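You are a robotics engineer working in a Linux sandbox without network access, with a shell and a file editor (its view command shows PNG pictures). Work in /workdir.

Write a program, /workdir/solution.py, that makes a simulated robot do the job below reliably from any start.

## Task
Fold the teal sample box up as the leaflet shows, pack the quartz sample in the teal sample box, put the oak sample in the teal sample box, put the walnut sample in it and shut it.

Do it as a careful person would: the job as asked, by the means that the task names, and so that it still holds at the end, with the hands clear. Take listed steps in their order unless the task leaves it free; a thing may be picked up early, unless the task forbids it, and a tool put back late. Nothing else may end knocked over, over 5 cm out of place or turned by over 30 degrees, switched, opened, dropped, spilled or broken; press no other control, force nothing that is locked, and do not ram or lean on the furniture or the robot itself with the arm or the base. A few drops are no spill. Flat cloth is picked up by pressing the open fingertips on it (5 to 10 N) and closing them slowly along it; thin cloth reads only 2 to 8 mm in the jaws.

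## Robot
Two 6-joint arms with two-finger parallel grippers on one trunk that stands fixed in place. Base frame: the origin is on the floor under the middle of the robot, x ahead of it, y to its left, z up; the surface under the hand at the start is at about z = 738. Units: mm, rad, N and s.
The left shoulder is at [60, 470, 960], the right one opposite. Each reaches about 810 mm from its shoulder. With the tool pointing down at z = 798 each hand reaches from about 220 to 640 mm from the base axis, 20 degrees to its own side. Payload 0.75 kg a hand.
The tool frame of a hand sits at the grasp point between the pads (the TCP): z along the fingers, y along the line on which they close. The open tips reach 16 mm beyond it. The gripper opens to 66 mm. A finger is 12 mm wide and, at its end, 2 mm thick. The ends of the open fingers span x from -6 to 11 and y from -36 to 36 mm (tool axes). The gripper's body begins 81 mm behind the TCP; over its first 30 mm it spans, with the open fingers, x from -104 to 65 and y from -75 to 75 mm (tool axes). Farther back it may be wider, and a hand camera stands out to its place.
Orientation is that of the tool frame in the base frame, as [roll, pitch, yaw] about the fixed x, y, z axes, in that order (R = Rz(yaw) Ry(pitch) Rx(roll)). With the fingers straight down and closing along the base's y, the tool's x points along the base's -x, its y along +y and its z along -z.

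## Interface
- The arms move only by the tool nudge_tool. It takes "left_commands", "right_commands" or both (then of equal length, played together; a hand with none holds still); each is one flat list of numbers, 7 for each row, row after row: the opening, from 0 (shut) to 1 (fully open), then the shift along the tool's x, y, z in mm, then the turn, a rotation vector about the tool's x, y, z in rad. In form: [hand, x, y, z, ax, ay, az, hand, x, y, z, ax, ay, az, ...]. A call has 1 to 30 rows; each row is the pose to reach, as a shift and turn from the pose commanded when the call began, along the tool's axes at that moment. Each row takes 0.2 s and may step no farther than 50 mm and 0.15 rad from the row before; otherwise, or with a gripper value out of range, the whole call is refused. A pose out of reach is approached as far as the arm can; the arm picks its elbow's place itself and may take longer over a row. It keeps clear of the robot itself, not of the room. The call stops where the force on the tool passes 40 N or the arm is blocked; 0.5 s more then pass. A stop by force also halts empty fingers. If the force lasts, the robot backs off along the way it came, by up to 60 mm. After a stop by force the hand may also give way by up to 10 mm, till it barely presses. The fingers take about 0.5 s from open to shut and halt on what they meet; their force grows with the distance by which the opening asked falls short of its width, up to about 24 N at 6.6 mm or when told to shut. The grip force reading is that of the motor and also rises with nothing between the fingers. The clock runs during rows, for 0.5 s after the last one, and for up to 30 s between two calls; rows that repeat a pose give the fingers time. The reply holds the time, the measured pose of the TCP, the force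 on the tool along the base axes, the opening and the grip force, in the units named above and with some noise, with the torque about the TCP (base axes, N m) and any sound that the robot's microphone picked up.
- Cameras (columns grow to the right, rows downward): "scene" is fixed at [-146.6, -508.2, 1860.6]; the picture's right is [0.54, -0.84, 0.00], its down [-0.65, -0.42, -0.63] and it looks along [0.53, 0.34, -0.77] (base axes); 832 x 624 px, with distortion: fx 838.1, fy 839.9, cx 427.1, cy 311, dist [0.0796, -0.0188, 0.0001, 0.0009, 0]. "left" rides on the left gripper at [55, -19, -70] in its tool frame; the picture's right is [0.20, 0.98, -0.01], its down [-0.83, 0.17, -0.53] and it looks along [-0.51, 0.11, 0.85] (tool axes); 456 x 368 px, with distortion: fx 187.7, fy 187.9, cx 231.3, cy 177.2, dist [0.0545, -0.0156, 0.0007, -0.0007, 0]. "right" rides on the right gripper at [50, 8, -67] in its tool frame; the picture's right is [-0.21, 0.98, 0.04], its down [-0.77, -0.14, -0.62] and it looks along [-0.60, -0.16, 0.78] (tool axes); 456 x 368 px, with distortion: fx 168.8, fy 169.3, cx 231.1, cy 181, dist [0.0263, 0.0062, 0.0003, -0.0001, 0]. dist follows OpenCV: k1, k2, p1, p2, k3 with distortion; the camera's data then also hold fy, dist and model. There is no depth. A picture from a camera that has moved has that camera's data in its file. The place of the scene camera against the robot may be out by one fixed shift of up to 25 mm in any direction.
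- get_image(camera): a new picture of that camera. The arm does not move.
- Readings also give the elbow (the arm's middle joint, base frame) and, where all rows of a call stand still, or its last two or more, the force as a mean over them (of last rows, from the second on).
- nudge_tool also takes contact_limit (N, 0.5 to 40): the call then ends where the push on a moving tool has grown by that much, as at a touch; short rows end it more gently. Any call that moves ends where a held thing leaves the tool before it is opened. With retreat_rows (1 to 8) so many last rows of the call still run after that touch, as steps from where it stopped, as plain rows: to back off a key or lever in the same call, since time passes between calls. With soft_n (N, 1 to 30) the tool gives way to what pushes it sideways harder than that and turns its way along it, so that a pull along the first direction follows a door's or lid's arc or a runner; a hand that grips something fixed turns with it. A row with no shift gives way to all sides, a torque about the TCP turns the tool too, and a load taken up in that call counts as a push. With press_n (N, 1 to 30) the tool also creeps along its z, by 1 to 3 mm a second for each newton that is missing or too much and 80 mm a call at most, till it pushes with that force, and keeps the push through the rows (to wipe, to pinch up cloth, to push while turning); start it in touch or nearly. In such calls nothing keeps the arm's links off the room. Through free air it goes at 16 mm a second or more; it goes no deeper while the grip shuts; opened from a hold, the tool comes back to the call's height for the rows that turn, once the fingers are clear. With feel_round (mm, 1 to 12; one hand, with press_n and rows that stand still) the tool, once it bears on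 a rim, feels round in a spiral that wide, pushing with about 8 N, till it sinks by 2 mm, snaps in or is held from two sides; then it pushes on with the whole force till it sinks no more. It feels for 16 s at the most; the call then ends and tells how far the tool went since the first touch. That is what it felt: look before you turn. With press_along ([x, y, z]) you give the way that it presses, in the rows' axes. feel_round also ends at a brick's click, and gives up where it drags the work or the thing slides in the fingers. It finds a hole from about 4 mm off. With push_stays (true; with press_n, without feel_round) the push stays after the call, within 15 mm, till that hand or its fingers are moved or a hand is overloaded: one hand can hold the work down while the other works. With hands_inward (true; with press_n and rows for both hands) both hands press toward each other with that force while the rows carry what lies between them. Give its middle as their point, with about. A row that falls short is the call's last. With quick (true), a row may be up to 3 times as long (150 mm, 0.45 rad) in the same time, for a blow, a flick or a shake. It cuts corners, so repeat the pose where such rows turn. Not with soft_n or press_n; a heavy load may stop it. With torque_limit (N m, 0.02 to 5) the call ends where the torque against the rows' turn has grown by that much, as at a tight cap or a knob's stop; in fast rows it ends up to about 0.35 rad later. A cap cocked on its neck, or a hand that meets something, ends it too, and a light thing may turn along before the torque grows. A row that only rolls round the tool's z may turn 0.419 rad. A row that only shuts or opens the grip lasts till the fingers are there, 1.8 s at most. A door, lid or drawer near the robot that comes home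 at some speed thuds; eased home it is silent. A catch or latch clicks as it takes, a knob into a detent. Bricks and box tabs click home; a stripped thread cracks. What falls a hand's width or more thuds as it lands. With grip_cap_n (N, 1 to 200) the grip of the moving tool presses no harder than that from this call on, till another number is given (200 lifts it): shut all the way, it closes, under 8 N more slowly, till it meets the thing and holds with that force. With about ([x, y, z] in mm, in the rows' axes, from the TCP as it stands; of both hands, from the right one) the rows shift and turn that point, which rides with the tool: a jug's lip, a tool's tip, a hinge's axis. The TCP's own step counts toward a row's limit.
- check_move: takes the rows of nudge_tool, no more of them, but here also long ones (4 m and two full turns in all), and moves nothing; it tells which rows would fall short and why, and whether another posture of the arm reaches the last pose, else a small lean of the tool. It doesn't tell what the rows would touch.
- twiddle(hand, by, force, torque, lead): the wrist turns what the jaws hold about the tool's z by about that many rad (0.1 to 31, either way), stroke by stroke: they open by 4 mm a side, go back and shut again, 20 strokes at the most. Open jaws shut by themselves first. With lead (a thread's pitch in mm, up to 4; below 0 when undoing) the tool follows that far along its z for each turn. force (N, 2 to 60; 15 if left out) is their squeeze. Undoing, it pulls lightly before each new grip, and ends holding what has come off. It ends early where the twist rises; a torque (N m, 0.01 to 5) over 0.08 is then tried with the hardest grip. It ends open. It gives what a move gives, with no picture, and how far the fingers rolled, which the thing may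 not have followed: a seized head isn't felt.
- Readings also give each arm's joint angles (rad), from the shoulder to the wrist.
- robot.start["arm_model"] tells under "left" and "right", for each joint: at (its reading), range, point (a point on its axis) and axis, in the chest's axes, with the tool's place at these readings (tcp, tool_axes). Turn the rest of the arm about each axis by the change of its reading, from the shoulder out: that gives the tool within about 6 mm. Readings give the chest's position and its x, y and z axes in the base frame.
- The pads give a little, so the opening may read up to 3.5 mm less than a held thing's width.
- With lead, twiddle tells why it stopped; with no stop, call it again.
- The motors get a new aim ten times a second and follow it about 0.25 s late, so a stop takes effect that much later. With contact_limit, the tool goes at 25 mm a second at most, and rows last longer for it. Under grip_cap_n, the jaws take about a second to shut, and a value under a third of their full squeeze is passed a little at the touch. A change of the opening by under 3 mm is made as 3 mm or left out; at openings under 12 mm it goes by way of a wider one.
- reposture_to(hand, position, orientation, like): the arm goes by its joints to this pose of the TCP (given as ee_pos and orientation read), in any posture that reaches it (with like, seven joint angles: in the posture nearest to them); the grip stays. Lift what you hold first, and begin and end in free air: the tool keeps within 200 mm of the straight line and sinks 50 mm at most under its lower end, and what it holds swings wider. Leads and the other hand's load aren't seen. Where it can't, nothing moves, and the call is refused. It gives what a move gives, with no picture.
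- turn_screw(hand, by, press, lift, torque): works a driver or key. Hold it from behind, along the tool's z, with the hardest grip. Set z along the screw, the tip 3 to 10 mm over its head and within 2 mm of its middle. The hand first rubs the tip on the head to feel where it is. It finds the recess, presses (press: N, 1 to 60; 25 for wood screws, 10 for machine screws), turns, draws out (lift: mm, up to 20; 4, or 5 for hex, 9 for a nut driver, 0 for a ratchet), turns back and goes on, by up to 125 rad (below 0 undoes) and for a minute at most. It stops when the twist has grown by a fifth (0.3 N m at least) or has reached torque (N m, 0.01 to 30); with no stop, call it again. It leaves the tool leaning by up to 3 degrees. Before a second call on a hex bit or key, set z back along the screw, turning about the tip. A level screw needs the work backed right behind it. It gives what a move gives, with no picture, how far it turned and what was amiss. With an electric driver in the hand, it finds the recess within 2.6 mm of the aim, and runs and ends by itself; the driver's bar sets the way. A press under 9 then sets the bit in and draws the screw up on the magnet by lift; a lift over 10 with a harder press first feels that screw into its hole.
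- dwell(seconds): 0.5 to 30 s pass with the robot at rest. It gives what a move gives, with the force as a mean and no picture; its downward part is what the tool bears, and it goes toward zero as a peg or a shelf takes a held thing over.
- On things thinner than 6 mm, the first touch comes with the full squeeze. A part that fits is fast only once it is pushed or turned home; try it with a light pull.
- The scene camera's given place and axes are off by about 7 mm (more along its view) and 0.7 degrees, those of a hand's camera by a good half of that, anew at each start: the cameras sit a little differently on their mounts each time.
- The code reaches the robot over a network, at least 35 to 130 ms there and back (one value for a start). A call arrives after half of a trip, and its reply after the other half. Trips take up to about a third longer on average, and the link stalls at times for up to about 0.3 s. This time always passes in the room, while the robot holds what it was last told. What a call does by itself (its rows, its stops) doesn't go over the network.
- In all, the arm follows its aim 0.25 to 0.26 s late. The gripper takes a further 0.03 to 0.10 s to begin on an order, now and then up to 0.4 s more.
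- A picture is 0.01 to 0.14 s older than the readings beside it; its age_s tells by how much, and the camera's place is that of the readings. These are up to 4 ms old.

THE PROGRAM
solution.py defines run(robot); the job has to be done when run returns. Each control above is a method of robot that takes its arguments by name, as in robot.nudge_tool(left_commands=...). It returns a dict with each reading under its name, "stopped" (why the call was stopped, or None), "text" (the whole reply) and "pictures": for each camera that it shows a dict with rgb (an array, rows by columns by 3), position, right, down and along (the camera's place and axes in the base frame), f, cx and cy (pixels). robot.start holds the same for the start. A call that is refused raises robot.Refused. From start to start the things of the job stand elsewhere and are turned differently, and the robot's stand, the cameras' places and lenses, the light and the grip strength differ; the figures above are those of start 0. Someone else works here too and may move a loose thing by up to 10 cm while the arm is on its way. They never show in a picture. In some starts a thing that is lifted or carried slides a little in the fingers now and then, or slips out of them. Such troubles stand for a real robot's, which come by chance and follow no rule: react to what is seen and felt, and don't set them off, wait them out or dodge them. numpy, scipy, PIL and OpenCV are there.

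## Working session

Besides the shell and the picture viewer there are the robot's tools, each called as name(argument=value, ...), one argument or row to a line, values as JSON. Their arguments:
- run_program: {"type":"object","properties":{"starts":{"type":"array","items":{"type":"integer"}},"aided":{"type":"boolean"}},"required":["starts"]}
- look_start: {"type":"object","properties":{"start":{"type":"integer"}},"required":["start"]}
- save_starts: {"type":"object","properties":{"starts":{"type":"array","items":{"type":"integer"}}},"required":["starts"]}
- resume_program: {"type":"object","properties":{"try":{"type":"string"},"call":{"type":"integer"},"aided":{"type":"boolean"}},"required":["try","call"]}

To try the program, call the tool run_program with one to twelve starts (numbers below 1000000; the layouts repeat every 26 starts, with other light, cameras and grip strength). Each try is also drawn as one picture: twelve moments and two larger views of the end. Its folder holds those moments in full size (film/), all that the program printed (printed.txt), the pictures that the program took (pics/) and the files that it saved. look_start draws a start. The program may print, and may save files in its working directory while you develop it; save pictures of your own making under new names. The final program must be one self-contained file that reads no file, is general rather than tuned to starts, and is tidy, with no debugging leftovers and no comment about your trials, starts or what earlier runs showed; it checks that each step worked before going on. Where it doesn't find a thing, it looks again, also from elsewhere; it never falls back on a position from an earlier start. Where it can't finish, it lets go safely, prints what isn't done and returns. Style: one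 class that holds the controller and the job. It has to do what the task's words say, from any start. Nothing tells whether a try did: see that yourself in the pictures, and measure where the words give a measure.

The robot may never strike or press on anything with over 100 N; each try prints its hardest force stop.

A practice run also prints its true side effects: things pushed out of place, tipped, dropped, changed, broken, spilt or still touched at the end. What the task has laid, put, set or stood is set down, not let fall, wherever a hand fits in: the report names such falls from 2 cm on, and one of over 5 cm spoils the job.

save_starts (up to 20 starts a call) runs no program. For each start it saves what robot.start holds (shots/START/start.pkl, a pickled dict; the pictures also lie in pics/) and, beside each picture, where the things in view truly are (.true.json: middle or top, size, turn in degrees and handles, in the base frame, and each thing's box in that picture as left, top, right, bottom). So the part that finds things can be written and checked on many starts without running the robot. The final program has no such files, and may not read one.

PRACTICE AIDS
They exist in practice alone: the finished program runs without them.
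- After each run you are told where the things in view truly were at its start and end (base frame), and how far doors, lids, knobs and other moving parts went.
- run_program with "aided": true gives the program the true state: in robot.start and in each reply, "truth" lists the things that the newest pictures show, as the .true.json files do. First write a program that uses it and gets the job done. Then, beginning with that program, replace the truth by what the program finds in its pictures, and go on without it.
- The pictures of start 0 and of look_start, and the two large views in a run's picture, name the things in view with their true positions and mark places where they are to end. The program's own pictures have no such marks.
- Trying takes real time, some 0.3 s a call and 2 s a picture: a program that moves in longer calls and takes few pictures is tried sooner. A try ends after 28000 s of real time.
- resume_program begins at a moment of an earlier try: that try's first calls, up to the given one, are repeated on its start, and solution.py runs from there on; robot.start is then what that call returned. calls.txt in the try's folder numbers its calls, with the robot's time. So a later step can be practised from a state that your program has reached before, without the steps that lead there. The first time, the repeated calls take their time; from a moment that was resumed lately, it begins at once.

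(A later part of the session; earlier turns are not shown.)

View /workdir/runs/003_start0/film.png

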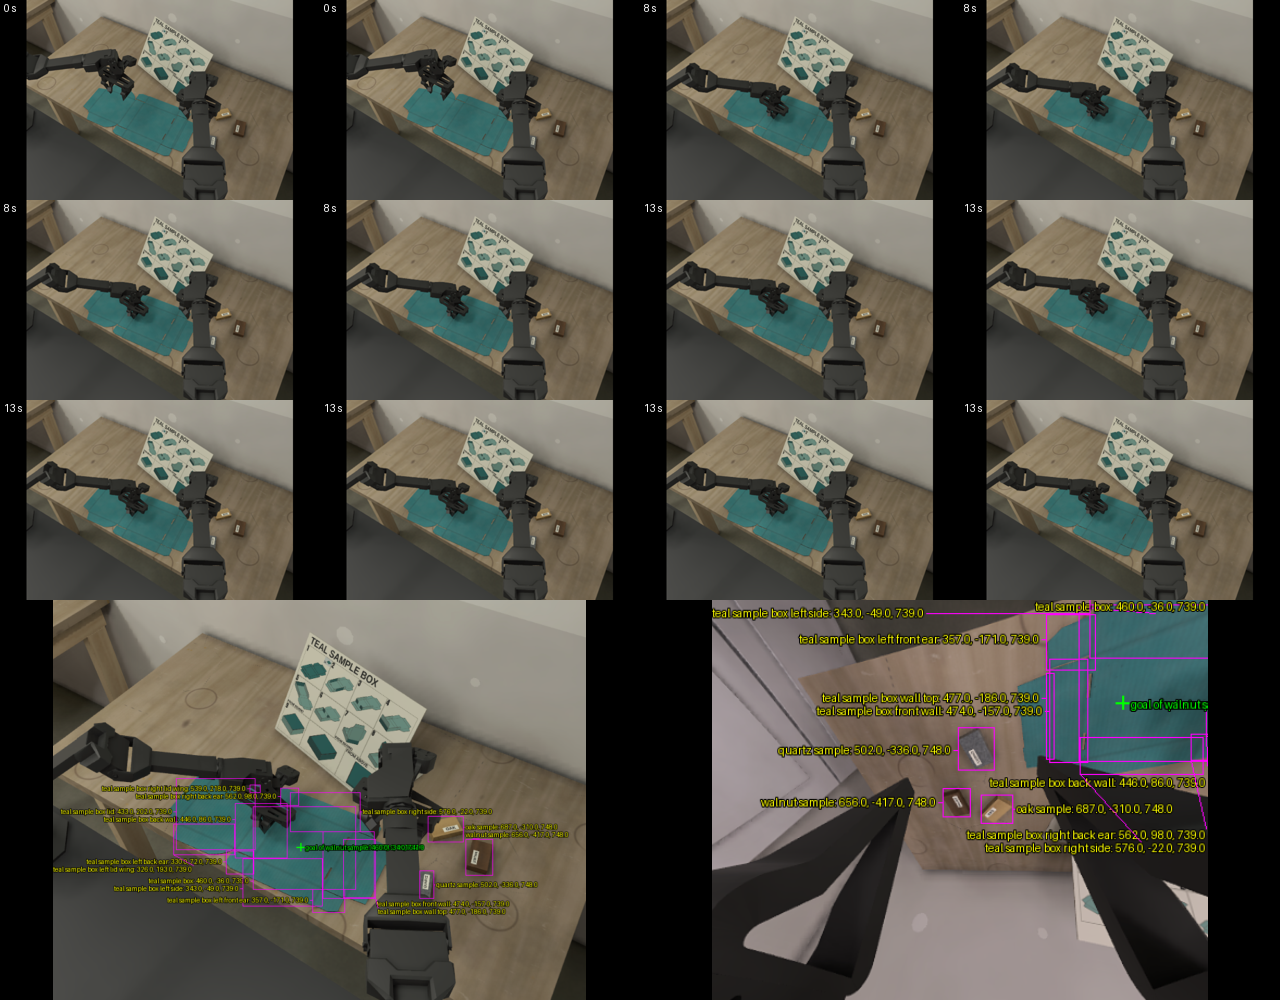

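```bash
cd /workdir; cat > kin.py <<'E'
import numpy as np
from scipy.spatial.transform import Rotation as Rot
SIDE={'left':-1.0,'right':1.0}
SHOULDER={'left':np.array([60.,470.,960.]),'right':np.array([60.,-470.,960.])}
UPPER=np.hypot(59.55,300.); KNEE=np.arctan2(59.55,300.); FORE=300.; HAND=199.7
QLO=np.array([-3.054,-1.815,0.035,-3.054,-1.832,-3.054]); QHI=np.array([3.054,1.2217,3.106,3.054,2.199,3.054])
def rx(a): c,s=np.cos(a),np.sin(a); return np.array([[1,0,0],[0,c,-s],[0,s,c]])
def ry(a): c,s=np.cos(a),np.sin(a); return np.array([[c,0,s],[0,1,0],[-s,0,c]])
def rz(a): c,s=np.cos(a),np.sin(a); return np.array([[c,-s,0],[s,c,0],[0,0,1]])
def pose(R=None,p=(0,0,0)):
    T=np.eye(4); T[:3,3]=p
    if R is not None: T[:3,:3]=R
    return T
def inv(T): return pose(T[:3,:3].T,-T[:3,:3].T@T[:3,3])
def app(T,P): return np.asarray(P,float)@T[:3,:3].T+T[:3,3]
def unit(v): v=np.asarray(v,float); return v/np.linalg.norm(v)
def rotvec(R): return Rot.from_matrix(R).as_rotvec()
def rotmat(v): return Rot.from_rotvec(v).as_matrix()
def chain(h,q):
    s=SIDE[h]; S=SHOULDER[h]
    R0=rz(s*q[0]); R1=R0@ry(q[1]); E=S+R1@[59.55,0,300.]
    R2=R1@ry(q[2]); W=E+R2[:,2]*FORE; R3=R2@rz(s*q[3]); R4=R3@ry(q[4]); R5=R4@rz(s*q[5])
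    P=np.array([S,S,E,W,W,W]); A=np.array([[0,0,s],R0[:,1],R0[:,1],s*R2[:,2],R3[:,1],s*R4[:,2]])
    return pose(R5,W+HAND*R5[:,2]),P,A
def fk(h,q): return chain(h,q)[0]
def jac(h,q,pt=(0,0,0)):
    T,P,A=chain(h,q); return np.vstack([np.cross(A,app(T,pt)-P).T,A.T])
def ik(h,T,near=None):
    """joint angles and by how many mm the wrist falls short"""
    s=SIDE[h]; w=T[:3,3]-HAND*T[:3,2]-SHOULDER[h]
    yaw=np.arctan2(w[1],w[0]); r=np.hypot(w[0],w[1]); d=np.hypot(r,w[2])
    short=d-(UPPER+FORE-1e-6); d=min(d,UPPER+FORE-1e-6)
    bend=np.arccos((d*d-UPPER**2-FORE**2)/(2*UPPER*FORE))
    q1=np.arctan2(r,w[2])-np.arctan2(FORE*np.sin(bend),UPPER+FORE*np.cos(bend))-KNEE; q2=bend+KNEE
    M=(rz(yaw)@ry(q1+q2)).T@T[:3,:3]
    b=np.arccos(np.clip(M[2,2],-1,1)); a=np.arctan2(M[1,2],M[0,2]); c=np.arctan2(M[2,1],-M[2,0])
    wrap=lambda x:(x+np.pi)%(2*np.pi)-np.pi
    opts=[np.array([s*yaw,q1,q2,s*a,b,s*c]),np.array([s*yaw,q1,q2,s*wrap(a+np.pi),-b,s*wrap(c+np.pi)])]
    q=opts[0] if near is None else min(opts,key=lambda o:np.abs(wrap(o-near)).sum())
    return q,short
def read_pose(r,h): return pose(Rot.from_euler('xyz',r[h+'_orientation']).as_matrix(),r[h+'_ee_pos'])
def read_q(r,h): return np.array(r[h+'_joint angles'])[[0,1,3,4,5,6]]
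def tool(az,tilt,roll=0):
    """fingers pointing down, tilted by tilt toward azimuth az; roll about the fingers (deg)"""
    return rz(np.radians(az))@ry(np.pi-np.radians(tilt))@rz(np.radians(roll))
def blend(A,B,u):
    return pose(A[:3,:3]@rotmat(u*rotvec(A[:3,:3].T@B[:3,:3])),A[:3,3]+u*(B[:3,3]-A[:3,3]))
E
cat > dev0.py <<'E'
import pickle,time,numpy as np
from kin import *
H=('left','right')
class Raw:
    def __init__(s,robot):
        s.r=robot; s.last=robot.start; s.cmd={h:read_pose(robot.start,h) for h in H}
        s.open={h:min(1,robot.start[h+'_gripper_width']/66) for h in H}
        s.f=open('log.pkl','wb'); s.log('start',robot.start)
    def log(s,kind,r,**k):
        pickle.dump(dict(kind=kind,r=r,cmd=dict(s.cmd),wall=time.time(),**k),s.f); s.f.flush()
    def rows(s,paths,**kw):
        n=len(next(iter(paths.values())))
        for i in range(0,n,30):
            a={}
            for h,P in paths.items():
                I=inv(s.cmd[h]); a[h+'_commands']=[float(x) for T in P[i:i+30] for x in [s.open[h],*(I@T)[:3,3],*rotvec((I@T)[:3,:3])]]
            s.last=s.r.nudge_tool(**a,**kw)
            for h,P in paths.items(): s.cmd[h]=P[i:i+30][-1]
            s.log('move',s.last,paths={h:P[i:i+30] for h,P in paths.items()})
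            if s.last['stopped']: print(s.last['stopped'])
    def go(s,step=40,hold=0,**T):
        n=max(int(max(np.linalg.norm(T[h][:3,3]-s.cmd[h][:3,3])/step,np.linalg.norm(rotvec(T[h][:3,:3].T@s.cmd[h][:3,:3]))/0.14))+1 for h in T)
        s.rows({h:[blend(s.cmd[h],T[h],min(1,(i+1)/n)) for i in range(n+hold)] for h in T})
    def pic(s,c):
        r=s.r.get_image(camera=c); s.log('pic',r,cam=c,last=s.last); return r['pictures'][c]
E
cat > solution.py <<'E'
import sys; sys.path.insert(0,'/workdir')
from dev0 import *
def run(robot):
    s=Raw(robot); rng=np.random.default_rng(1)
    c=np.array([t for t in robot.start['truth'] if t['name']=='teal sample box'][0]['centre']) if isinstance(robot.start['truth'],list) else None
    park={'left':pose(tool(-30,0),[330,330,1020]),'right':pose(tool(30,0),[330,-330,1020])}
    s.go(**park)
    for h in H:
        k=0
        while k<22:
            p=c+[rng.uniform(-120,60),rng.uniform(-60,300) if h=='left' else rng.uniform(-220,40),rng.uniform(50,220)]
            if p[0]<290: continue
            d=p-SHOULDER[h]; az=np.degrees(np.arctan2(d[1],d[0])); da=rng.uniform(-70,70)
            T=pose(tool(az+da,rng.uniform(0,45),da+rng.uniform(-120,120)),p)
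            q,short=ik(h,T)
            if short>-12 or (q>QHI-.06).any() or (q<QLO+.06).any() or q[4]<0.35: continue
            a=T[:3,:3]@[-.55,0,.83]; o=app(T,[55,0,-70]); hit=o+a*(c[2]-o[2])/a[2]-c
            if a[2]>-.3 or abs(hit[0])>170 or hit[1]<-220 or hit[1]>350: continue
            s.open[h]=[0,0,1,.5][k%4]
            s.go(**{h:T},hold=2); s.pic(h); k+=1
        s.go(**{h:park[h]})
    s.pic('scene')
E
python3 -c "
from kin import *; import pickle
d=pickle.load(open('shots/3/start.pkl','rb'))
for h in ('left','right'):
    print(read_q(d,h), ik(h,read_pose(d,h)), (inv(fk(h,read_q(d,h)))@read_pose(d,h)).round(3)[:3,3])
"
```

```text
[1.168 0.939 0.447 0.002 1.778 1.162] (array([ 1.16839088e+00,  9.36323368e-01,  4.51473979e-01, -3.53693597e-05,
        1.77403581e+00,  1.16271706e+00]), np.float64(-4.937413646863206)) [-0.233 -0.095 -0.206]
[ 1.520e-01 -4.450e-01  2.082e+00 -2.000e-03  1.518e+00  1.500e-01] (array([ 1.50618205e-01, -4.44715326e-01,  2.08207440e+00, -1.74664510e-03,
        1.51663789e+00,  1.51294669e-01]), np.float64(-249.995911862657)) [-0.313 -0.211  0.086]
```

run_program(
  starts=[0,1],
  aided=true,
)

```text
start 0: the program ran to its end; ended at 129 s after 92 calls; force stops 1, the hardest at 40 N; side effects: none; picture: runs/004_start0/film.png
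truly, at the start (base frame, mm): teal sample box middle [460.0, -36.0, 739.0], turned 7.0 degrees; quartz sample middle [502.0, -336.0, 748.0], turned 19.0 degrees; teal sample box inside top [460.0, -34.0, 741.0], turned 7.0 degrees; oak sample middle [687.0, -310.0, 748.0], turned -41.0 degrees; walnut sample middle [656.0, -417.0, 748.0], turned -167.0 degrees; teal sample box left back ear middle [330.0, 72.0, 739.0], turned to 0.0 degrees (shut 90.0, open 0.0); teal sample box back wall middle [446.0, 86.0, 739.0], turned to -0.0 degrees (shut 90.0, open 0.0); teal sample box left side middle [343.0, -49.0, 739.0], turned to 0.0 degrees (shut 90.0, open 0.0); teal sample box left lid wing middle [326.0, 193.0, 739.0], turned to 0.0 degrees (shut 90.0, open 0.0); teal sample box lid middle [433.0, 202.0, 739.0], turned to 0.0 degrees (shut 90.0, open 0.0); teal sample box right back ear middle [562.0, 99.0, 739.0], turned to 0.0 degrees (shut 90.0, open 0.0); teal sample box inner wall middle [480.0, -214.0, 739.0], turned to 0.0 degrees (shut 90.0, open 0.0); teal sample box left front ear middle [357.0, -171.0, 739.0], turned to -0.0 degrees (shut 90.0, open 0.0); teal sample box wall top middle [477.0, -186.0, 739.0], turned to -0.0 degrees (shut 90.0, open 0.0); teal sample box right side middle [576.0, -22.0, 739.0], turned to 0.0 degrees (shut 90.0, open 0.0); teal sample box front wall middle [474.0, -157.0, 739.0], turned to -0.0 degrees (shut 90.0, open 0.0)
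truly, at the end (base frame, mm): teal sample box middle [468.0, -89.0, 739.0], turned 21.0 degrees; quartz sample middle [502.0, -336.0, 748.0], turned 19.0 degrees; teal sample box inside top [467.0, -87.0, 741.0], turned 21.0 degrees; oak sample middle [687.0, -310.0, 748.0], turned -41.0 degrees; walnut sample middle [656.0, -417.0, 748.0], turned -167.0 degrees; teal sample box left back ear middle [315.0, -18.0, 740.0], turned to 0.1 degrees (shut 90.0, open 0.0); teal sample box left side middle [359.0, -131.0, 740.0], turned to 0.3 degrees (shut 90.0, open 0.0); teal sample box back wall middle [424.0, 25.0, 739.0], turned to -0.0 degrees (shut 90.0, open 0.0); teal sample box right back ear middle [533.0, 67.0, 739.0], turned to 0.1 degrees (shut 90.0, open 0.0); teal sample box lid middle [381.0, 134.0, 739.0], turned to 0.0 degrees (shut 90.0, open 0.0); teal sample box right lid wing middle [480.0, 176.0, 739.0], turned to 0.0 degrees (shut 90.0, open 0.0); teal sample box right side middle [577.0, -47.0, 739.0], turned to 0.0 degrees (shut 90.0, open 0.0); teal sample box left lid wing middle [280.0, 99.0, 739.0], turned to 0.0 degrees (shut 90.0, open 0.0); teal sample box left front ear middle [403.0, -245.0, 740.0], turned to 1.0 degrees (shut 90.0, open 0.0); teal sample box lid flap middle [341.0, 239.0, 739.0], turned to 0.1 degrees (shut 90.0, open 0.0); teal sample box front wall middle [512.0, -203.0, 739.0], turned to 0.0 degrees (shut 90.0, open 0.0)
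truly, parts that move: teal sample box left back ear turns from 90 (shut) to 0 (open) degrees: 0 at the start, 0 to 0.1 on the way, 0.1 at the end; teal sample box back wall turns from 90 (shut) to 0 (open) degrees: -0 at the start, -0.2 to -0 on the way, -0 at the end; teal sample box left side turns from 90 (shut) to 0 (open) degrees: 0 at the start, -1.7 to 0.6 on the way, 0.3 at the end; teal sample box left lid wing turns from 90 (shut) to 0 (open) degrees: 0 at the start, 0 to 0 on the way, 0 at the end; teal sample box lid turns from 90 (shut) to 0 (open) degrees: 0 at the start, 0 to 0 on the way, 0 at the end; teal sample box right back ear turns from 90 (shut) to 0 (open) degrees: 0 at the start, 0 to 0.1 on the way, 0.1 at the end; teal sample box inner wall turns from 90 (shut) to 0 (open) degrees: 0 at the start, 0 to 0 on the way, 0 at the end; teal sample box left front ear turns from 90 (shut) to 0 (open) degrees: -0 at the start, -0 to 1.8 on the way, 1 at the end
stopped in row 11 (right hand): the force on the tool passed its limit at 40 N (the readings are from after the stop); the commanded pose is now the measured one

start 1: the program ran to its end; ended at 128 s after 92 calls; force stops 1, the hardest at 50 N; side effects: none; picture: runs/004_start1/film.png
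truly, at the start (base frame, mm): teal sample box middle [433.0, 4.0, 744.0], turned 10.0 degrees; quartz sample middle [353.0, -285.0, 752.0], turned 177.0 degrees; teal sample box inside top [433.0, 6.0, 745.0], turned 10.0 degrees; oak sample middle [490.0, -388.0, 752.0], turned 115.0 degrees; walnut sample middle [369.0, -420.0, 752.0], turned -111.0 degrees; teal sample box left side middle [317.0, -16.0, 744.0], turned to 0.0 degrees (shut 90.0, open 0.0); teal sample box left back ear middle [296.0, 104.0, 744.0], turned to 0.0 degrees (shut 90.0, open 0.0); teal sample box back wall middle [412.0, 125.0, 744.0], turned to -0.0 degrees (shut 90.0, open 0.0); teal sample box left front ear middle [339.0, -137.0, 744.0], turned to -0.0 degrees (shut 90.0, open 0.0); teal sample box front wall middle [454.0, -116.0, 744.0], turned to -0.0 degrees (shut 90.0, open 0.0); teal sample box right side middle [548.0, 25.0, 744.0], turned to 0.0 degrees (shut 90.0, open 0.0); teal sample box wall top middle [459.0, -145.0, 744.0], turned to -0.0 degrees (shut 90.0, open 0.0); teal sample box right back ear middle [527.0, 144.0, 744.0], turned to 0.0 degrees (shut 90.0, open 0.0); teal sample box left lid wing middle [285.0, 225.0, 744.0], turned to 0.0 degrees (shut 90.0, open 0.0); teal sample box lid middle [391.0, 240.0, 744.0], turned to 0.0 degrees (shut 90.0, open 0.0); teal sample box inner wall middle [464.0, -173.0, 744.0], turned to 0.0 degrees (shut 90.0, open 0.0)
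truly, at the end (base frame, mm): teal sample box middle [433.0, 4.0, 744.0], turned 10.0 degrees; quartz sample middle [298.0, -291.0, 752.0], turned 171.0 degrees; teal sample box inside top [433.0, 6.0, 745.0], turned 10.0 degrees; oak sample middle [490.0, -388.0, 752.0], turned 115.0 degrees; walnut sample middle [369.0, -420.0, 752.0], turned -111.0 degrees; teal sample box left back ear middle [296.0, 104.0, 744.0], turned to 0.0 degrees (shut 90.0, open 0.0); teal sample box left side middle [317.0, -16.0, 744.0], turned to 0.0 degrees (shut 90.0, open 0.0); teal sample box back wall middle [412.0, 125.0, 744.0], turned to -0.0 degrees (shut 90.0, open 0.0); teal sample box left lid wing middle [285.0, 225.0, 744.0], turned to 0.0 degrees (shut 90.0, open 0.0); teal sample box lid middle [391.0, 240.0, 744.0], turned to 0.0 degrees (shut 90.0, open 0.0); teal sample box left front ear middle [339.0, -137.0, 744.0], turned to -0.0 degrees (shut 90.0, open 0.0); teal sample box lid flap middle [372.0, 351.0, 744.0], turned to 0.0 degrees (shut 90.0, open 0.0); teal sample box right back ear middle [527.0, 144.0, 744.0], turned to 0.0 degrees (shut 90.0, open 0.0); teal sample box front wall middle [454.0, -116.0, 744.0], turned to -0.0 degrees (shut 90.0, open 0.0); teal sample box right side middle [548.0, 25.0, 744.0], turned to 0.0 degrees (shut 90.0, open 0.0); teal sample box wall top middle [459.0, -145.0, 744.0], turned to -0.0 degrees (shut 90.0, open 0.0)
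truly, parts that move: teal sample box left side turns from 90 (shut) to 0 (open) degrees: 0 at the start, 0 to 0 on the way, 0 at the end; teal sample box left back ear turns from 90 (shut) to 0 (open) degrees: 0 at the start, 0 to 0 on the way, 0 at the end; teal sample box back wall turns from 90 (shut) to 0 (open) degrees: -0 at the start, -0 to -0 on the way, -0 at the end; teal sample box left front ear turns from 90 (shut) to 0 (open) degrees: -0 at the start, -0 to -0 on the way, -0 at the end; teal sample box front wall turns from 90 (shut) to 0 (open) degrees: -0 at the start, -0 to -0 on the way, -0 at the end; teal sample box right side turns from 90 (shut) to 0 (open) degrees: 0 at the start, 0 to 0 on the way, 0 at the end; teal sample box wall top turns from 90 (shut) to 0 (open) degrees: -0 at the start, -0 to -0 on the way, -0 at the end; teal sample box right back ear turns from 90 (shut) to 0 (open) degrees: 0 at the start, 0 to 0 on the way, 0 at the end
stopped in row 3 (right hand): the force on the tool passed its limit at 50 N (the readings are from after the stop); the commanded pose is now the measured one
```

```bash
cd /workdir; cat > tools/lg.py <<'E'
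import pickle,sys,glob
sys.path.insert(0,'/workdir')
def load(run):
    out=[]
    p=glob.glob(f'/workdir/runs/{run}*/log.pkl')[0] if not glob.glob(f'/workdir/runs/{run}/log.pkl') else f'/workdir/runs/{run}/log.pkl'
    with open(p,'rb') as f:
        while True:
            try: out.append(pickle.load(f))
            except (EOFError,pickle.UnpicklingError): return out
E
cat > tools/a1.py <<'E'
from lg import *
from kin import *
np.set_printoptions(linewidth=200,suppress=True,precision=1)
for run in ['004_start0','004_start1']:
    L=load(run); print('wall',L[-1]['wall']-L[0]['wall'], np.mean([b['wall']-a['wall'] for a,b in zip(L,L[1:]) if b['kind']=='pic']))
    k=0
    for e in L:
        if e['kind']!='move': continue
        for h,P in e['paths'].items():
            Q=np.array([ik(h,T)[0] for T in P]); k+=1
            qm=ik(h,read_pose(e['r'],h))[0]
            if e['r']['stopped']: print('STOP',k,(Q[:,3:].T*1).round(1))
            if run[-1]=='0' and k<22 and len(Q)>3: print(h[0],(Q[-1]-Q[-4])*1000,(qm-Q[-1])*1000,read_pose(e['r'],h)[:3,3]-P[-1][:3,3], np.abs(np.diff(Q,axis=0)).max().round(1))
E
cd tools; python3 a1.py; python3 -c "
from lg import *; import cv2,numpy as np
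L=[e for e in load('004_start1') if e['kind']=='pic']
ims=[L[i]['r']['pictures'][L[i]['cam']]['rgb'][...,::-1] for i in [0,1,2,3,4,5,22,23,24,25,26,27]]
cv2.imwrite('../pics/a.png',np.vstack([np.hstack(ims[i*4:i*4+4]) for i in range(3)]))"
```

```text
wall 96.84339451789856 0.5398448255327013
l [-249.2 -220.   238.7    3.3  -23.9 -443.8] [-5.9  5.  -3.4  6.4  3.8 -4.9] [ 0.6  0.3 -0.5] 0.2
r [ -12.3  -69.9  134.4    0.3  -70.2 -208. ] [ 1.8 13.  -7.7  1.3  2.7  5.7] [ 1.5  1.7 -1.7] 0.1
l [ 18.7 108.  -54.9 -63.  -48.8 115.3] [ -5.7 -10.8   6.4  17.5   1.1 -17.8] [-1.4  1.2  2.5] 0.1
l [  -1.6  113.7 -213.8   79.   127.6  -57.3] [  3.5  -1.9   7.3   2.7 -10.4  -1.4] [-1.  -1.9 -0.8] 0.2
l [  20.1  -40.8   90.4 -114.4  -16.   191.6] [ 3.  18.7 -8.3 14.   2.7 -2.7] [-2.  -2.8 -6. ] 0.2
l [  -5.4   23.6  -50.9    1.7   30.3 -137.8] [ -1.8 -12.5  20.3  10.8 -11.7  -1.8] [-2.4  0.4  0.9] 0.1
l [  71.6   96.8 -172.1  -75.8   57.2   47.9] [  1.5 -23.8  44.6   3.5 -23.5   3.8] [-3.4  1.5  0.1] 0.2
l [-24.8 -34.4  46.9  51.6 -27.   66.8] [-0.1 22.9 -2.3 -3.3  1.2 -0.3] [  0.2   0.8 -13.2] 0.1
l [-24.2 -64.2 108.4 -24.    2.9 -17.8] [ 3.5 15.5 -1.6  3.4 -3.8  4.6] [-1.1 -1.8 -5.9] 0.2
l [  6.6  21.2 -42.    4.9  26.7 141.4] [ -3.1 -15.5  15.8   2.7  -9.5  -6.7] [-0.8  2.2  2.5] 0.2
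l [ -12.6   94.7 -162.5   26.6  101.5 -106.6] [ 0.6 -3.5  6.6  5.9 -4.1 -1.6] [-0.9 -0.9  0.6] 0.2
l [ -4.4 -12.7   8.1 -44.2  -2.1 163.9] [ -2.2  19.5  -0.8  27.8   7.2 -22.9] [-1.5 -1.9 -7.6] 0.2
l [  60.9   14.1    8.8 -133.2   21.5   54.4] [ -3.5 -11.   -2.7   2.9  -5.9   3.3] [ 2.1 -1.9  5.8] 0.2
l [ -13.3  139.4 -260.    90.1  116.4  -79.3] [-2.   0.3 -1.9  5.2 -0.8 -7.3] [ 0.9 -0.1  0.7] 0.3
l [-64.2 -68.2  66.    5.3  33.7  30.9] [ -4.8  15.6   2.7   9.6 -12.4 -13. ] [ 1.4  0.6 -7.2] 0.2
l [  36.8   73.7 -114.3  -10.6   55.5  -81. ] [  1.6 -17.   20.9   1.  -10.7   1.3] [-2.   1.2  3.5] 0.1
l [ -43.5  -34.1   41.2  -51.5  -54.1 -118.1] [-7.1 15.2 -0.  13.7 -0.1 -5.7] [ 0.1  2.2 -8.9] 0.1
l [  4.1  -1.   23.9  14.1 -45.4 129.4] [-1.6 -4.6 -5.5  4.3  4.8 -6.3] [ 1.3 -0.9  4.1] 0.1
l [   4.2 -112.7  178.  -199.5  -72.9  180.4] [ -4.4  21.2 -12.   15.9  -1.5 -16.6] [ 1.1 -0.7 -7.1] 0.2
l [ 11.3  11.4 -19.2   4.4   3.3 140.2] [-131.7 -135.   226.4  -96.4 -100.9 4788. ] [35.4 80.9  8.9] 6.1
l [-106.8  -27.9   10.1  138.    21.1  -85.3] [ 213.3  436.6 -814.2 -423.1  610.2 5088.3] [ 25.9 -79.2   2.5] 0.1
STOP 46 [[ 0.1  0.2  0.3  0.4  0.4  0.4  0.5  0.5  0.5  0.5  0.5]
 [ 0.5  0.6  0.6  0.6  0.7  0.7  0.8  0.9  0.9  0.9  0.9]
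 [-0.1 -0.3 -0.4 -0.6 -0.8 -0.9 -1.  -1.1 -1.2 -1.2 -1.2]]
wall 86.79076075553894 0.5046555201212565
STOP 37 [[ 0.7  0.6  0.4  0.3  0.2  0.1  0.  -0.1 -0.2 -0.3 -0.4 -0.4 -0.4]
 [ 0.9  0.9  0.9  0.9  0.9  1.   1.   1.   1.   1.   1.1  1.1  1.1]
 [-1.4 -1.4 -1.4 -1.3 -1.3 -1.3 -1.3 -1.4 -1.4 -1.4 -1.5 -1.5 -1.5]]
```

View /workdir/pics/a.png

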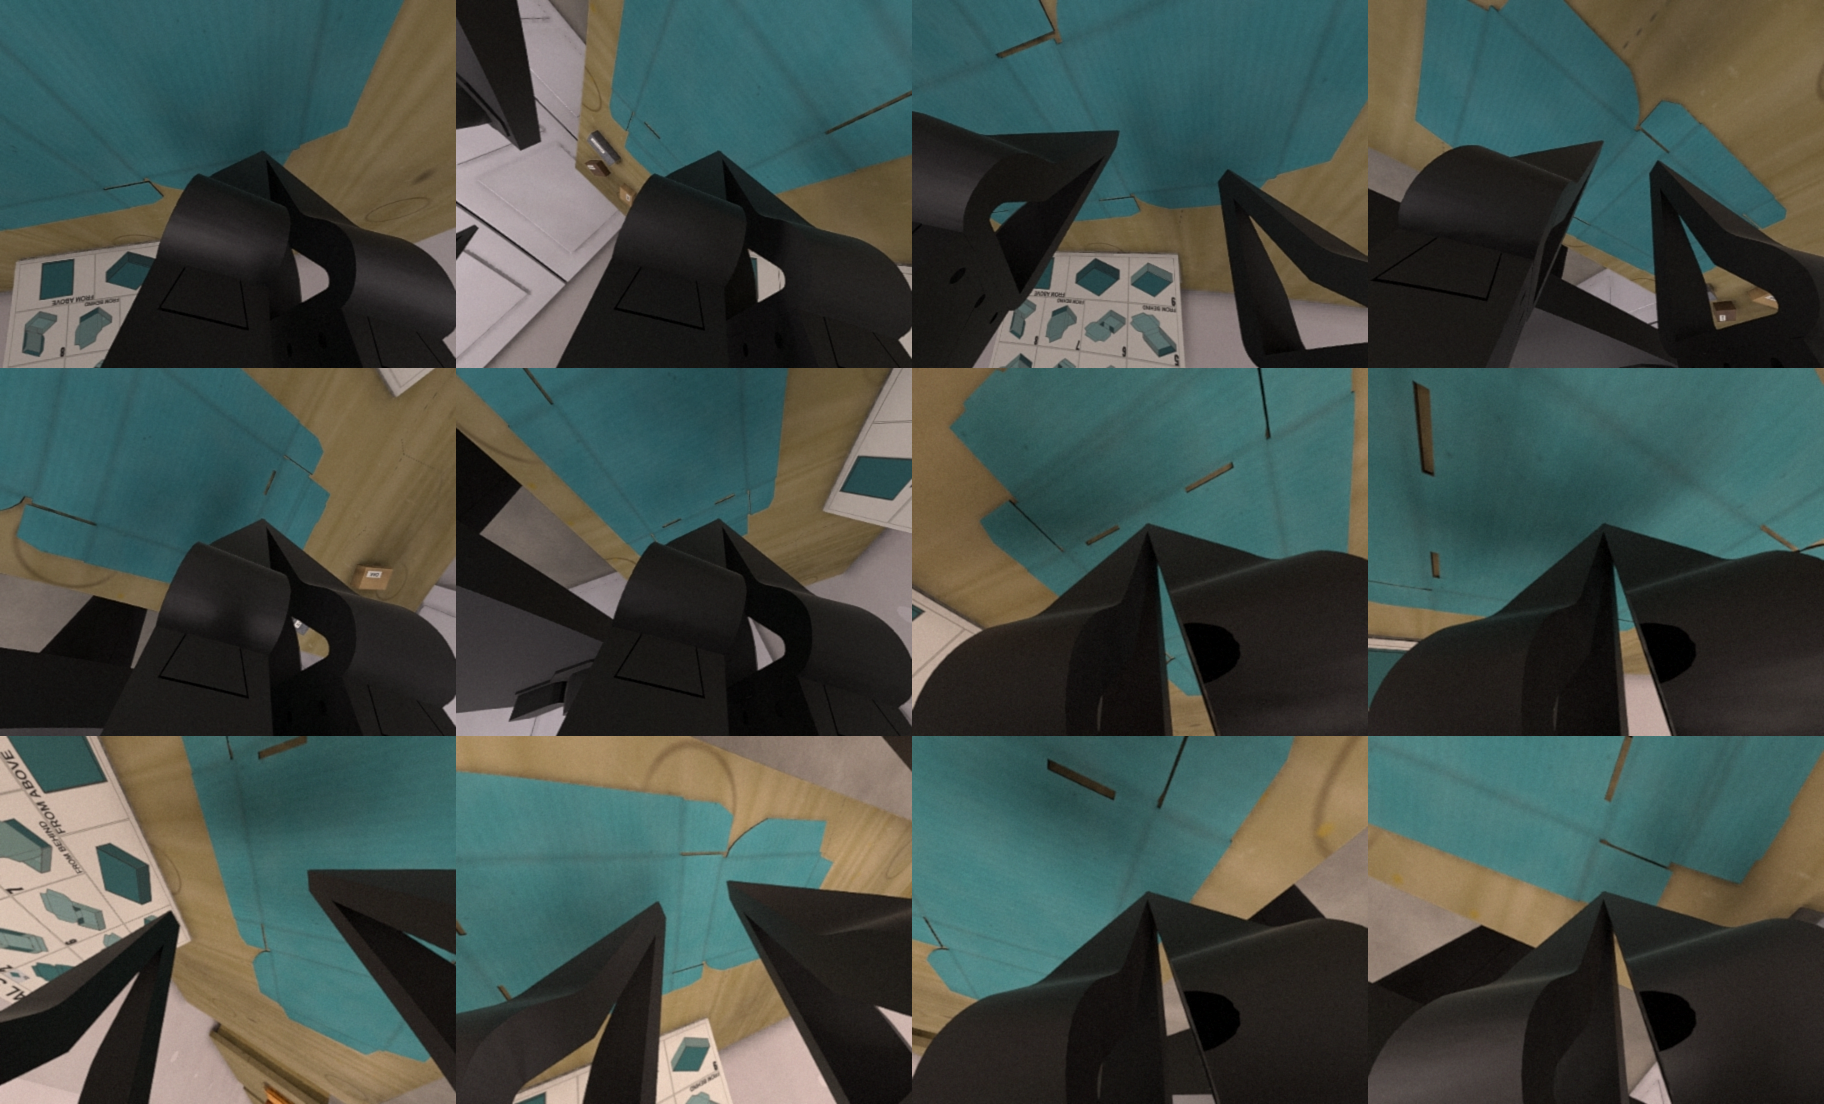

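```bash
cd /workdir; cat > cam.py <<'E'
import numpy as np, cv2
from kin import *
def cam_pose(p):
    R=np.array([p['right'],p['down'],p['along']],float).T
    u,_,v=np.linalg.svd(R); return pose(u@v,p['position'])
def project(p,X):
    """X in camera axes"""
    z=np.maximum(X[...,2],1e-3); x=X[...,0]/z; y=X[...,1]/z
    k1,k2,p1,p2,k3=p['dist']; r2=np.minimum(x*x+y*y,3.5)
    g=1+r2*(k1+r2*(k2+r2*k3))
    xc=np.clip(x,-2,2); yc=np.clip(y,-2,2)
    return np.stack([p['cx']+p['f']*(x*g+2*p1*xc*yc+p2*(r2+2*xc*xc)),p['cy']+p['fy']*(y*g+p1*(r2+2*yc*yc)+2*p2*xc*yc)],-1)
def rays(p,uv):
    K=np.array([[p['f'],0,p['cx']],[0,p['fy'],p['cy']],[0,0,1]])
    n=cv2.undistortPointsIter(np.asarray(uv,float).reshape(-1,1,2),K,np.array(p['dist'],float),None,None,(3,30,1e-9)).reshape(-1,2)
    return np.c_[n,np.ones(len(n))]
def rectify(p,Tcb,xr,yr,res,z=0):
    """Tcb: camera from box; picture has y to the right, x down"""
    X,Y=np.meshgrid(np.arange(*xr,res),np.arange(*yr,res),indexing='ij')
    C=app(Tcb,np.stack([X,Y,np.full_like(X,z)],-1))
    uv=project(p,C).astype(np.float32); uv[C[...,2]<10]=-9
    return cv2.remap(p['rgb'],uv[...,0],uv[...,1],cv2.INTER_CUBIC)
E
cat > tools/a2.py <<'E'
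from lg import *
from cam import *
poses=pickle.load(open('../shots/poses.pkl','rb'))
s=4
p=pickle.load(open(f'../shots/{s}/start.pkl','rb'))['pictures']['scene']
B=pose(rz(poses[s][1]),poses[s][0])
im=rectify(p,inv(cam_pose(p))@B,(-170.,170.),(-240.,400.),0.5)
im=np.ascontiguousarray(im[...,::-1])
for y in range(-200,400,50):
    for x in range(-150,170,50): cv2.circle(im,((y+240)*2,(x+170)*2),2,(0,0,255),-1)
    cv2.putText(im,str(y),((y+240)*2,15),0,.5,(0,0,255))
cv2.imwrite('../pics/a.png',im)
E
cd tools; python3 a2.py
```

```text
(no output)
```

View /workdir/pics/a.png

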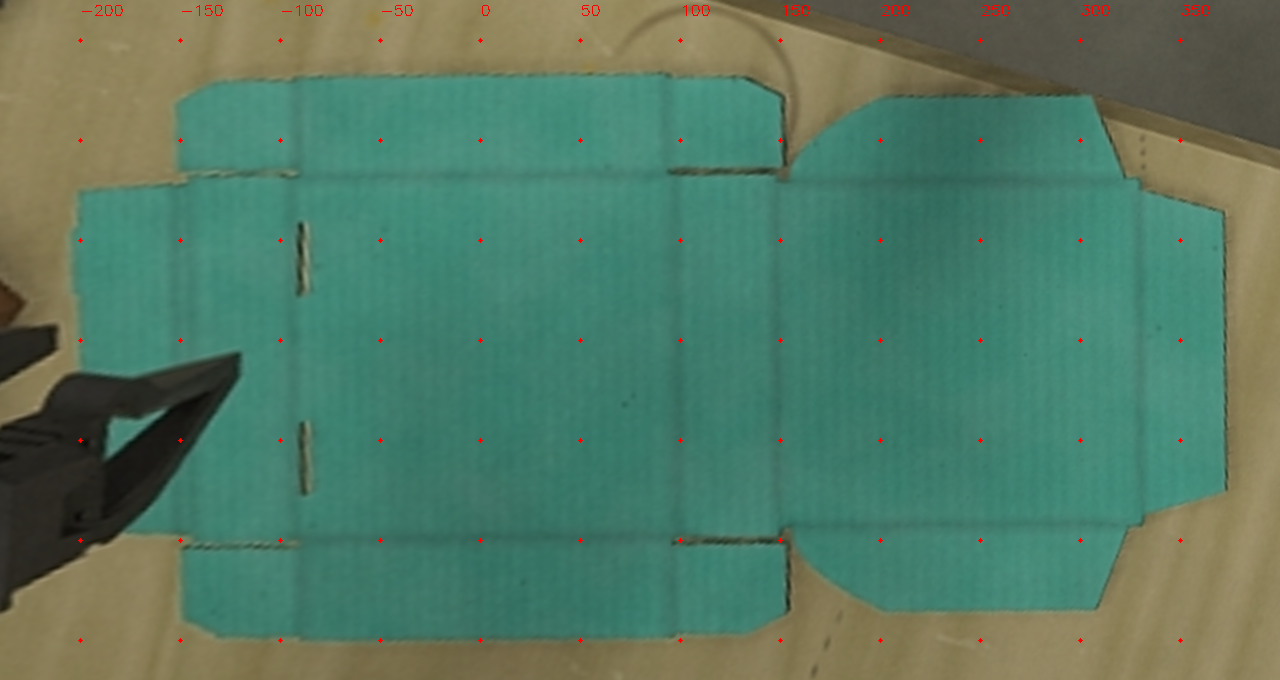

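```bash
cd /workdir; cat > tools/a3.py <<'E'
from lg import *
from cam import *
from scipy.ndimage import map_coordinates
np.set_printoptions(linewidth=200,suppress=True,precision=1)
poses=pickle.load(open('../shots/poses.pkl','rb'))
# right half, counter-clockwise (card on the left of the direction)
CH=[[(0,-204.5),(33,-204.5)],[(34,-207.5),(66,-207.5)],[(68,-204.5),(85,-204.5),(87,-154.5)],[(94,-152),(131,-152),(141,-134),(141,-93)],[(142.5,-93),(142.5,93)],[(141,93),(141,133),(131,150.7),(100,150.7)],
[(100,158),(111,170),(120,184),(127,200),(127,305),(87,322)],[(81,331),(70,373),(0,373)]]
SEG=[(np.array(a,float),np.array(b,float)) for c in CH for a,b in zip(c,c[1:])]
def samples():
    P=[];N=[];I=[];U=[]
    for i,(a,b) in enumerate(SEG):
        L=np.linalg.norm(b-a); n=max(2,int(L/4)); d=(b-a)/L
        for u in np.linspace(2.5/L,1-2.5/L,n):
            for sx in (1,-1):
                q=a+u*(b-a); P.append([sx*q[0],q[1],1.5]); N.append([sx*d[1],-d[0],0]); I.append(i);U.append(u)
    return map(np.array,(P,N,I,U))
def teal(c): return (c[...,1]+.4*c[...,2]-1.4*c[...,0])/(c.sum(-1)+30)
def measure(p,T,P,N,reach):
    X=app(T,P); uv=project(p,X); t=project(p,app(T,P+np.cross([0,0,1],N)))-uv
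    n=np.stack([t[:,1],-t[:,0]],1); n/=np.linalg.norm(n,axis=1)[:,None]+1e-9
    n*=np.sign(((project(p,app(T,P+N))-uv)*n).sum(1))[:,None]
    s=np.arange(-reach-3,reach+3.01,.5); G=uv[:,None]+s[None,:,None]*n[:,None]
    C=cv2.remap(p['rgb'].astype(np.float32),G[...,0].astype(np.float32),G[...,1].astype(np.float32),cv2.INTER_LINEAR)
    tl=teal(C); h,w=p['rgb'].shape[:2]
    ins=(G[...,0]>1)&(G[...,0]<w-2)&(G[...,1]>1)&(G[...,1]<h-2)
    a,b=tl[:,:-10],tl[:,10:]
    ok=(a>.15)&(b<.03)&((C[:,10:,0]>C[:,:-10,0]*1.3))&ins[:,:-10]&ins[:,10:]
    g=(tl[:,4:-6]-tl[:,6:-4])*ok*np.exp(-.5*(s[5:-5]/reach)**2)
    k=g.argmax(1); good=(g.max(1)>.02)&(X[:,2]>20)
    off=np.zeros(len(P))
    for i in np.where(good)[0]:
        c=(C[i,k[i]:k[i]+11]/255)**1.0; d=c[0]-c[-1]; m=unit(c[-1]); d=d-m*(d@m)
        al=np.clip((c@d)/(c[0]@d),-.2,1.2); off[i]=s[k[i]]+(al.sum()-.5)*.5
    return good,uv+off[:,None]*n,n
def fit(p,T,P,N):
    T0=T.copy()
    for reach in (25,18,12,8,5,3,2,2):
        good,m,n=measure(p,T,P,N,reach)
        if good.sum()<15: return None
        for it in range(3):
            X=app(T,P[good]); f=lambda X:((project(p,X)-m[good])*n[good]).sum(1)
            r=f(X); J=np.array([f(X+e*.01)-r for e in np.eye(3)]).T/.01; J=np.c_[J,np.cross(X,J)]
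            w=1/(1+(r/(reach*.25))**2); W=np.diag([1/15**2]*3+[1/.08**2]*3)*reach**2*.3
            D=T@inv(T0); x=np.r_[D[:3,3],rotvec(D[:3,:3])]
            Hs=J.T@(J*w[:,None]); d=-np.linalg.solve(Hs+W,J.T@(w*r)+W@x); T=pose(rotmat(d[3:]),d[:3])@T
    sc=f(app(T,P[good]+N[good]))-r
    return T,good,r,sc,Hs
if __name__=='__main__':
  for rep in range(4):
    P,N,I,U=samples(); res=[];out=[]
    for run,s in (('004_start1',1),('004_start0',0)):
        B=pose(rz(poses[s][1]),poses[s][0])
        for e in load(run):
            if e['kind']=='move' and e['r']['stopped'] and s==0: break
            if e['kind']!='pic' or e['cam']=='scene': continue
            p=e['r']['pictures'][e['cam']]; F=fit(p,inv(cam_pose(p))@B,P,N)
            if F is None: continue
            T,good,r,sc,Hs=F
            if np.median(abs(r))<.6 and good.sum()>60:
                res.append(np.c_[I[good],U[good],-r/sc,sc,r]); out.append((s,e,T,Hs))
    R=np.vstack(res); print(len(out),np.median(abs(R[:,4])))
    for i,(a,b) in enumerate(SEG):
        x=R[(R[:,0]==i)&(abs(R[:,4])<2)]
        if len(x)<10: continue
        w=np.minimum(x[:,3],1); c=np.linalg.lstsq(np.c_[1-x[:,1],x[:,1]]*w[:,None],x[:,2]*w,rcond=None)[0]
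        d=unit(b-a); n=np.array([d[1],-d[0]])
        if rep==3: print(a,b,c,len(x))
        if i in (0,7,14,17): continue
        SEG[i]=(a+c[0]*n,b+c[1]*n)
  pickle.dump(out,open('cal.pkl','wb'))
  acc=0;ws=0
  for s,e,T,_ in out:
    if s!=1: continue
    p=e['r']['pictures'][e['cam']]; xr,yr=(-150.,150.),(-215.,380.)
    im=rectify(p,T,xr,yr,1/3,1.5).astype(float)
    X,Y=np.meshgrid(np.arange(*xr,1/3),np.arange(*yr,1/3),indexing='ij'); c=inv(T)[:3,3]
    w=(c[2]/((X-c[0])**2+(Y-c[1])**2+c[2]**2))**6*cv2.erode((im[...,1]>60).astype(np.uint8),np.ones((1,1)))
    acc=acc+im*w[...,None]; ws=ws+w
  im=np.ascontiguousarray((acc/(ws[...,None]+1e-30)).astype(np.uint8)[...,::-1])
  for y in range(-200,400,10):
    for x in range(-150,150,10): cv2.circle(im,((y+215)*3,(x+150)*3),2 if x%50==0 and y%50==0 else 0,(0,0,255),-1)
  cv2.imwrite('../pics/a.png',im)
E
cd tools; python3 a3.py
```

```text
69 0.19021465243684924
69 0.16344625087389814
69 0.14603346918652982
69 0.13819099647802824
[   0.  -204.5] [  33.  -204.5] [-0.2 -0.1] 462
[  34.  -207.3] [  66.  -207.3] [ 0. -0.] 423
[  68.  -204.5] [  85. -204.] [ 0. -0.] 201
[  85.6 -204.5] [  88.5 -154.6] [0.1 0.1] 608
[  94.  -153.2] [ 131.  -153.3] [0.2 0.1] 470
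[ 131.3 -152.1] [ 140.4 -133.7] [0.1 0.1] 280
[ 140.5 -134. ] [140.8 -93. ] [-0. -0.] 585
[142.5 -93. ] [142.5  93. ] [ 0.1 -0.3] 2925
[140.3  93. ] [139.9 133. ] [-0. -0.] 530
[139.8 132.3] [130.5 150.4] [-0.  0.] 240
[131.  151.6] [100.  151.7] [0.1 0.1] 328
[ 99.8 158.2] [111.2 169.8] [-0.1 -0.1] 189
[111.1 169.9] [120.1 183.9] [-0.1 -0.1] 189
[120.1 184. ] [127.9 199.6] [-0.  -0.1] 177
[127. 200.] [127. 305.] [1.4 0.7] 997
[127.8 306.8] [ 87.4 323. ] [0.2 0.1] 344
[ 80.9 331. ] [ 69.1 372.8] [-0.  -0.1] 327
[ 70. 373.] [  0. 373.] [-0.  -0.1] 634
```

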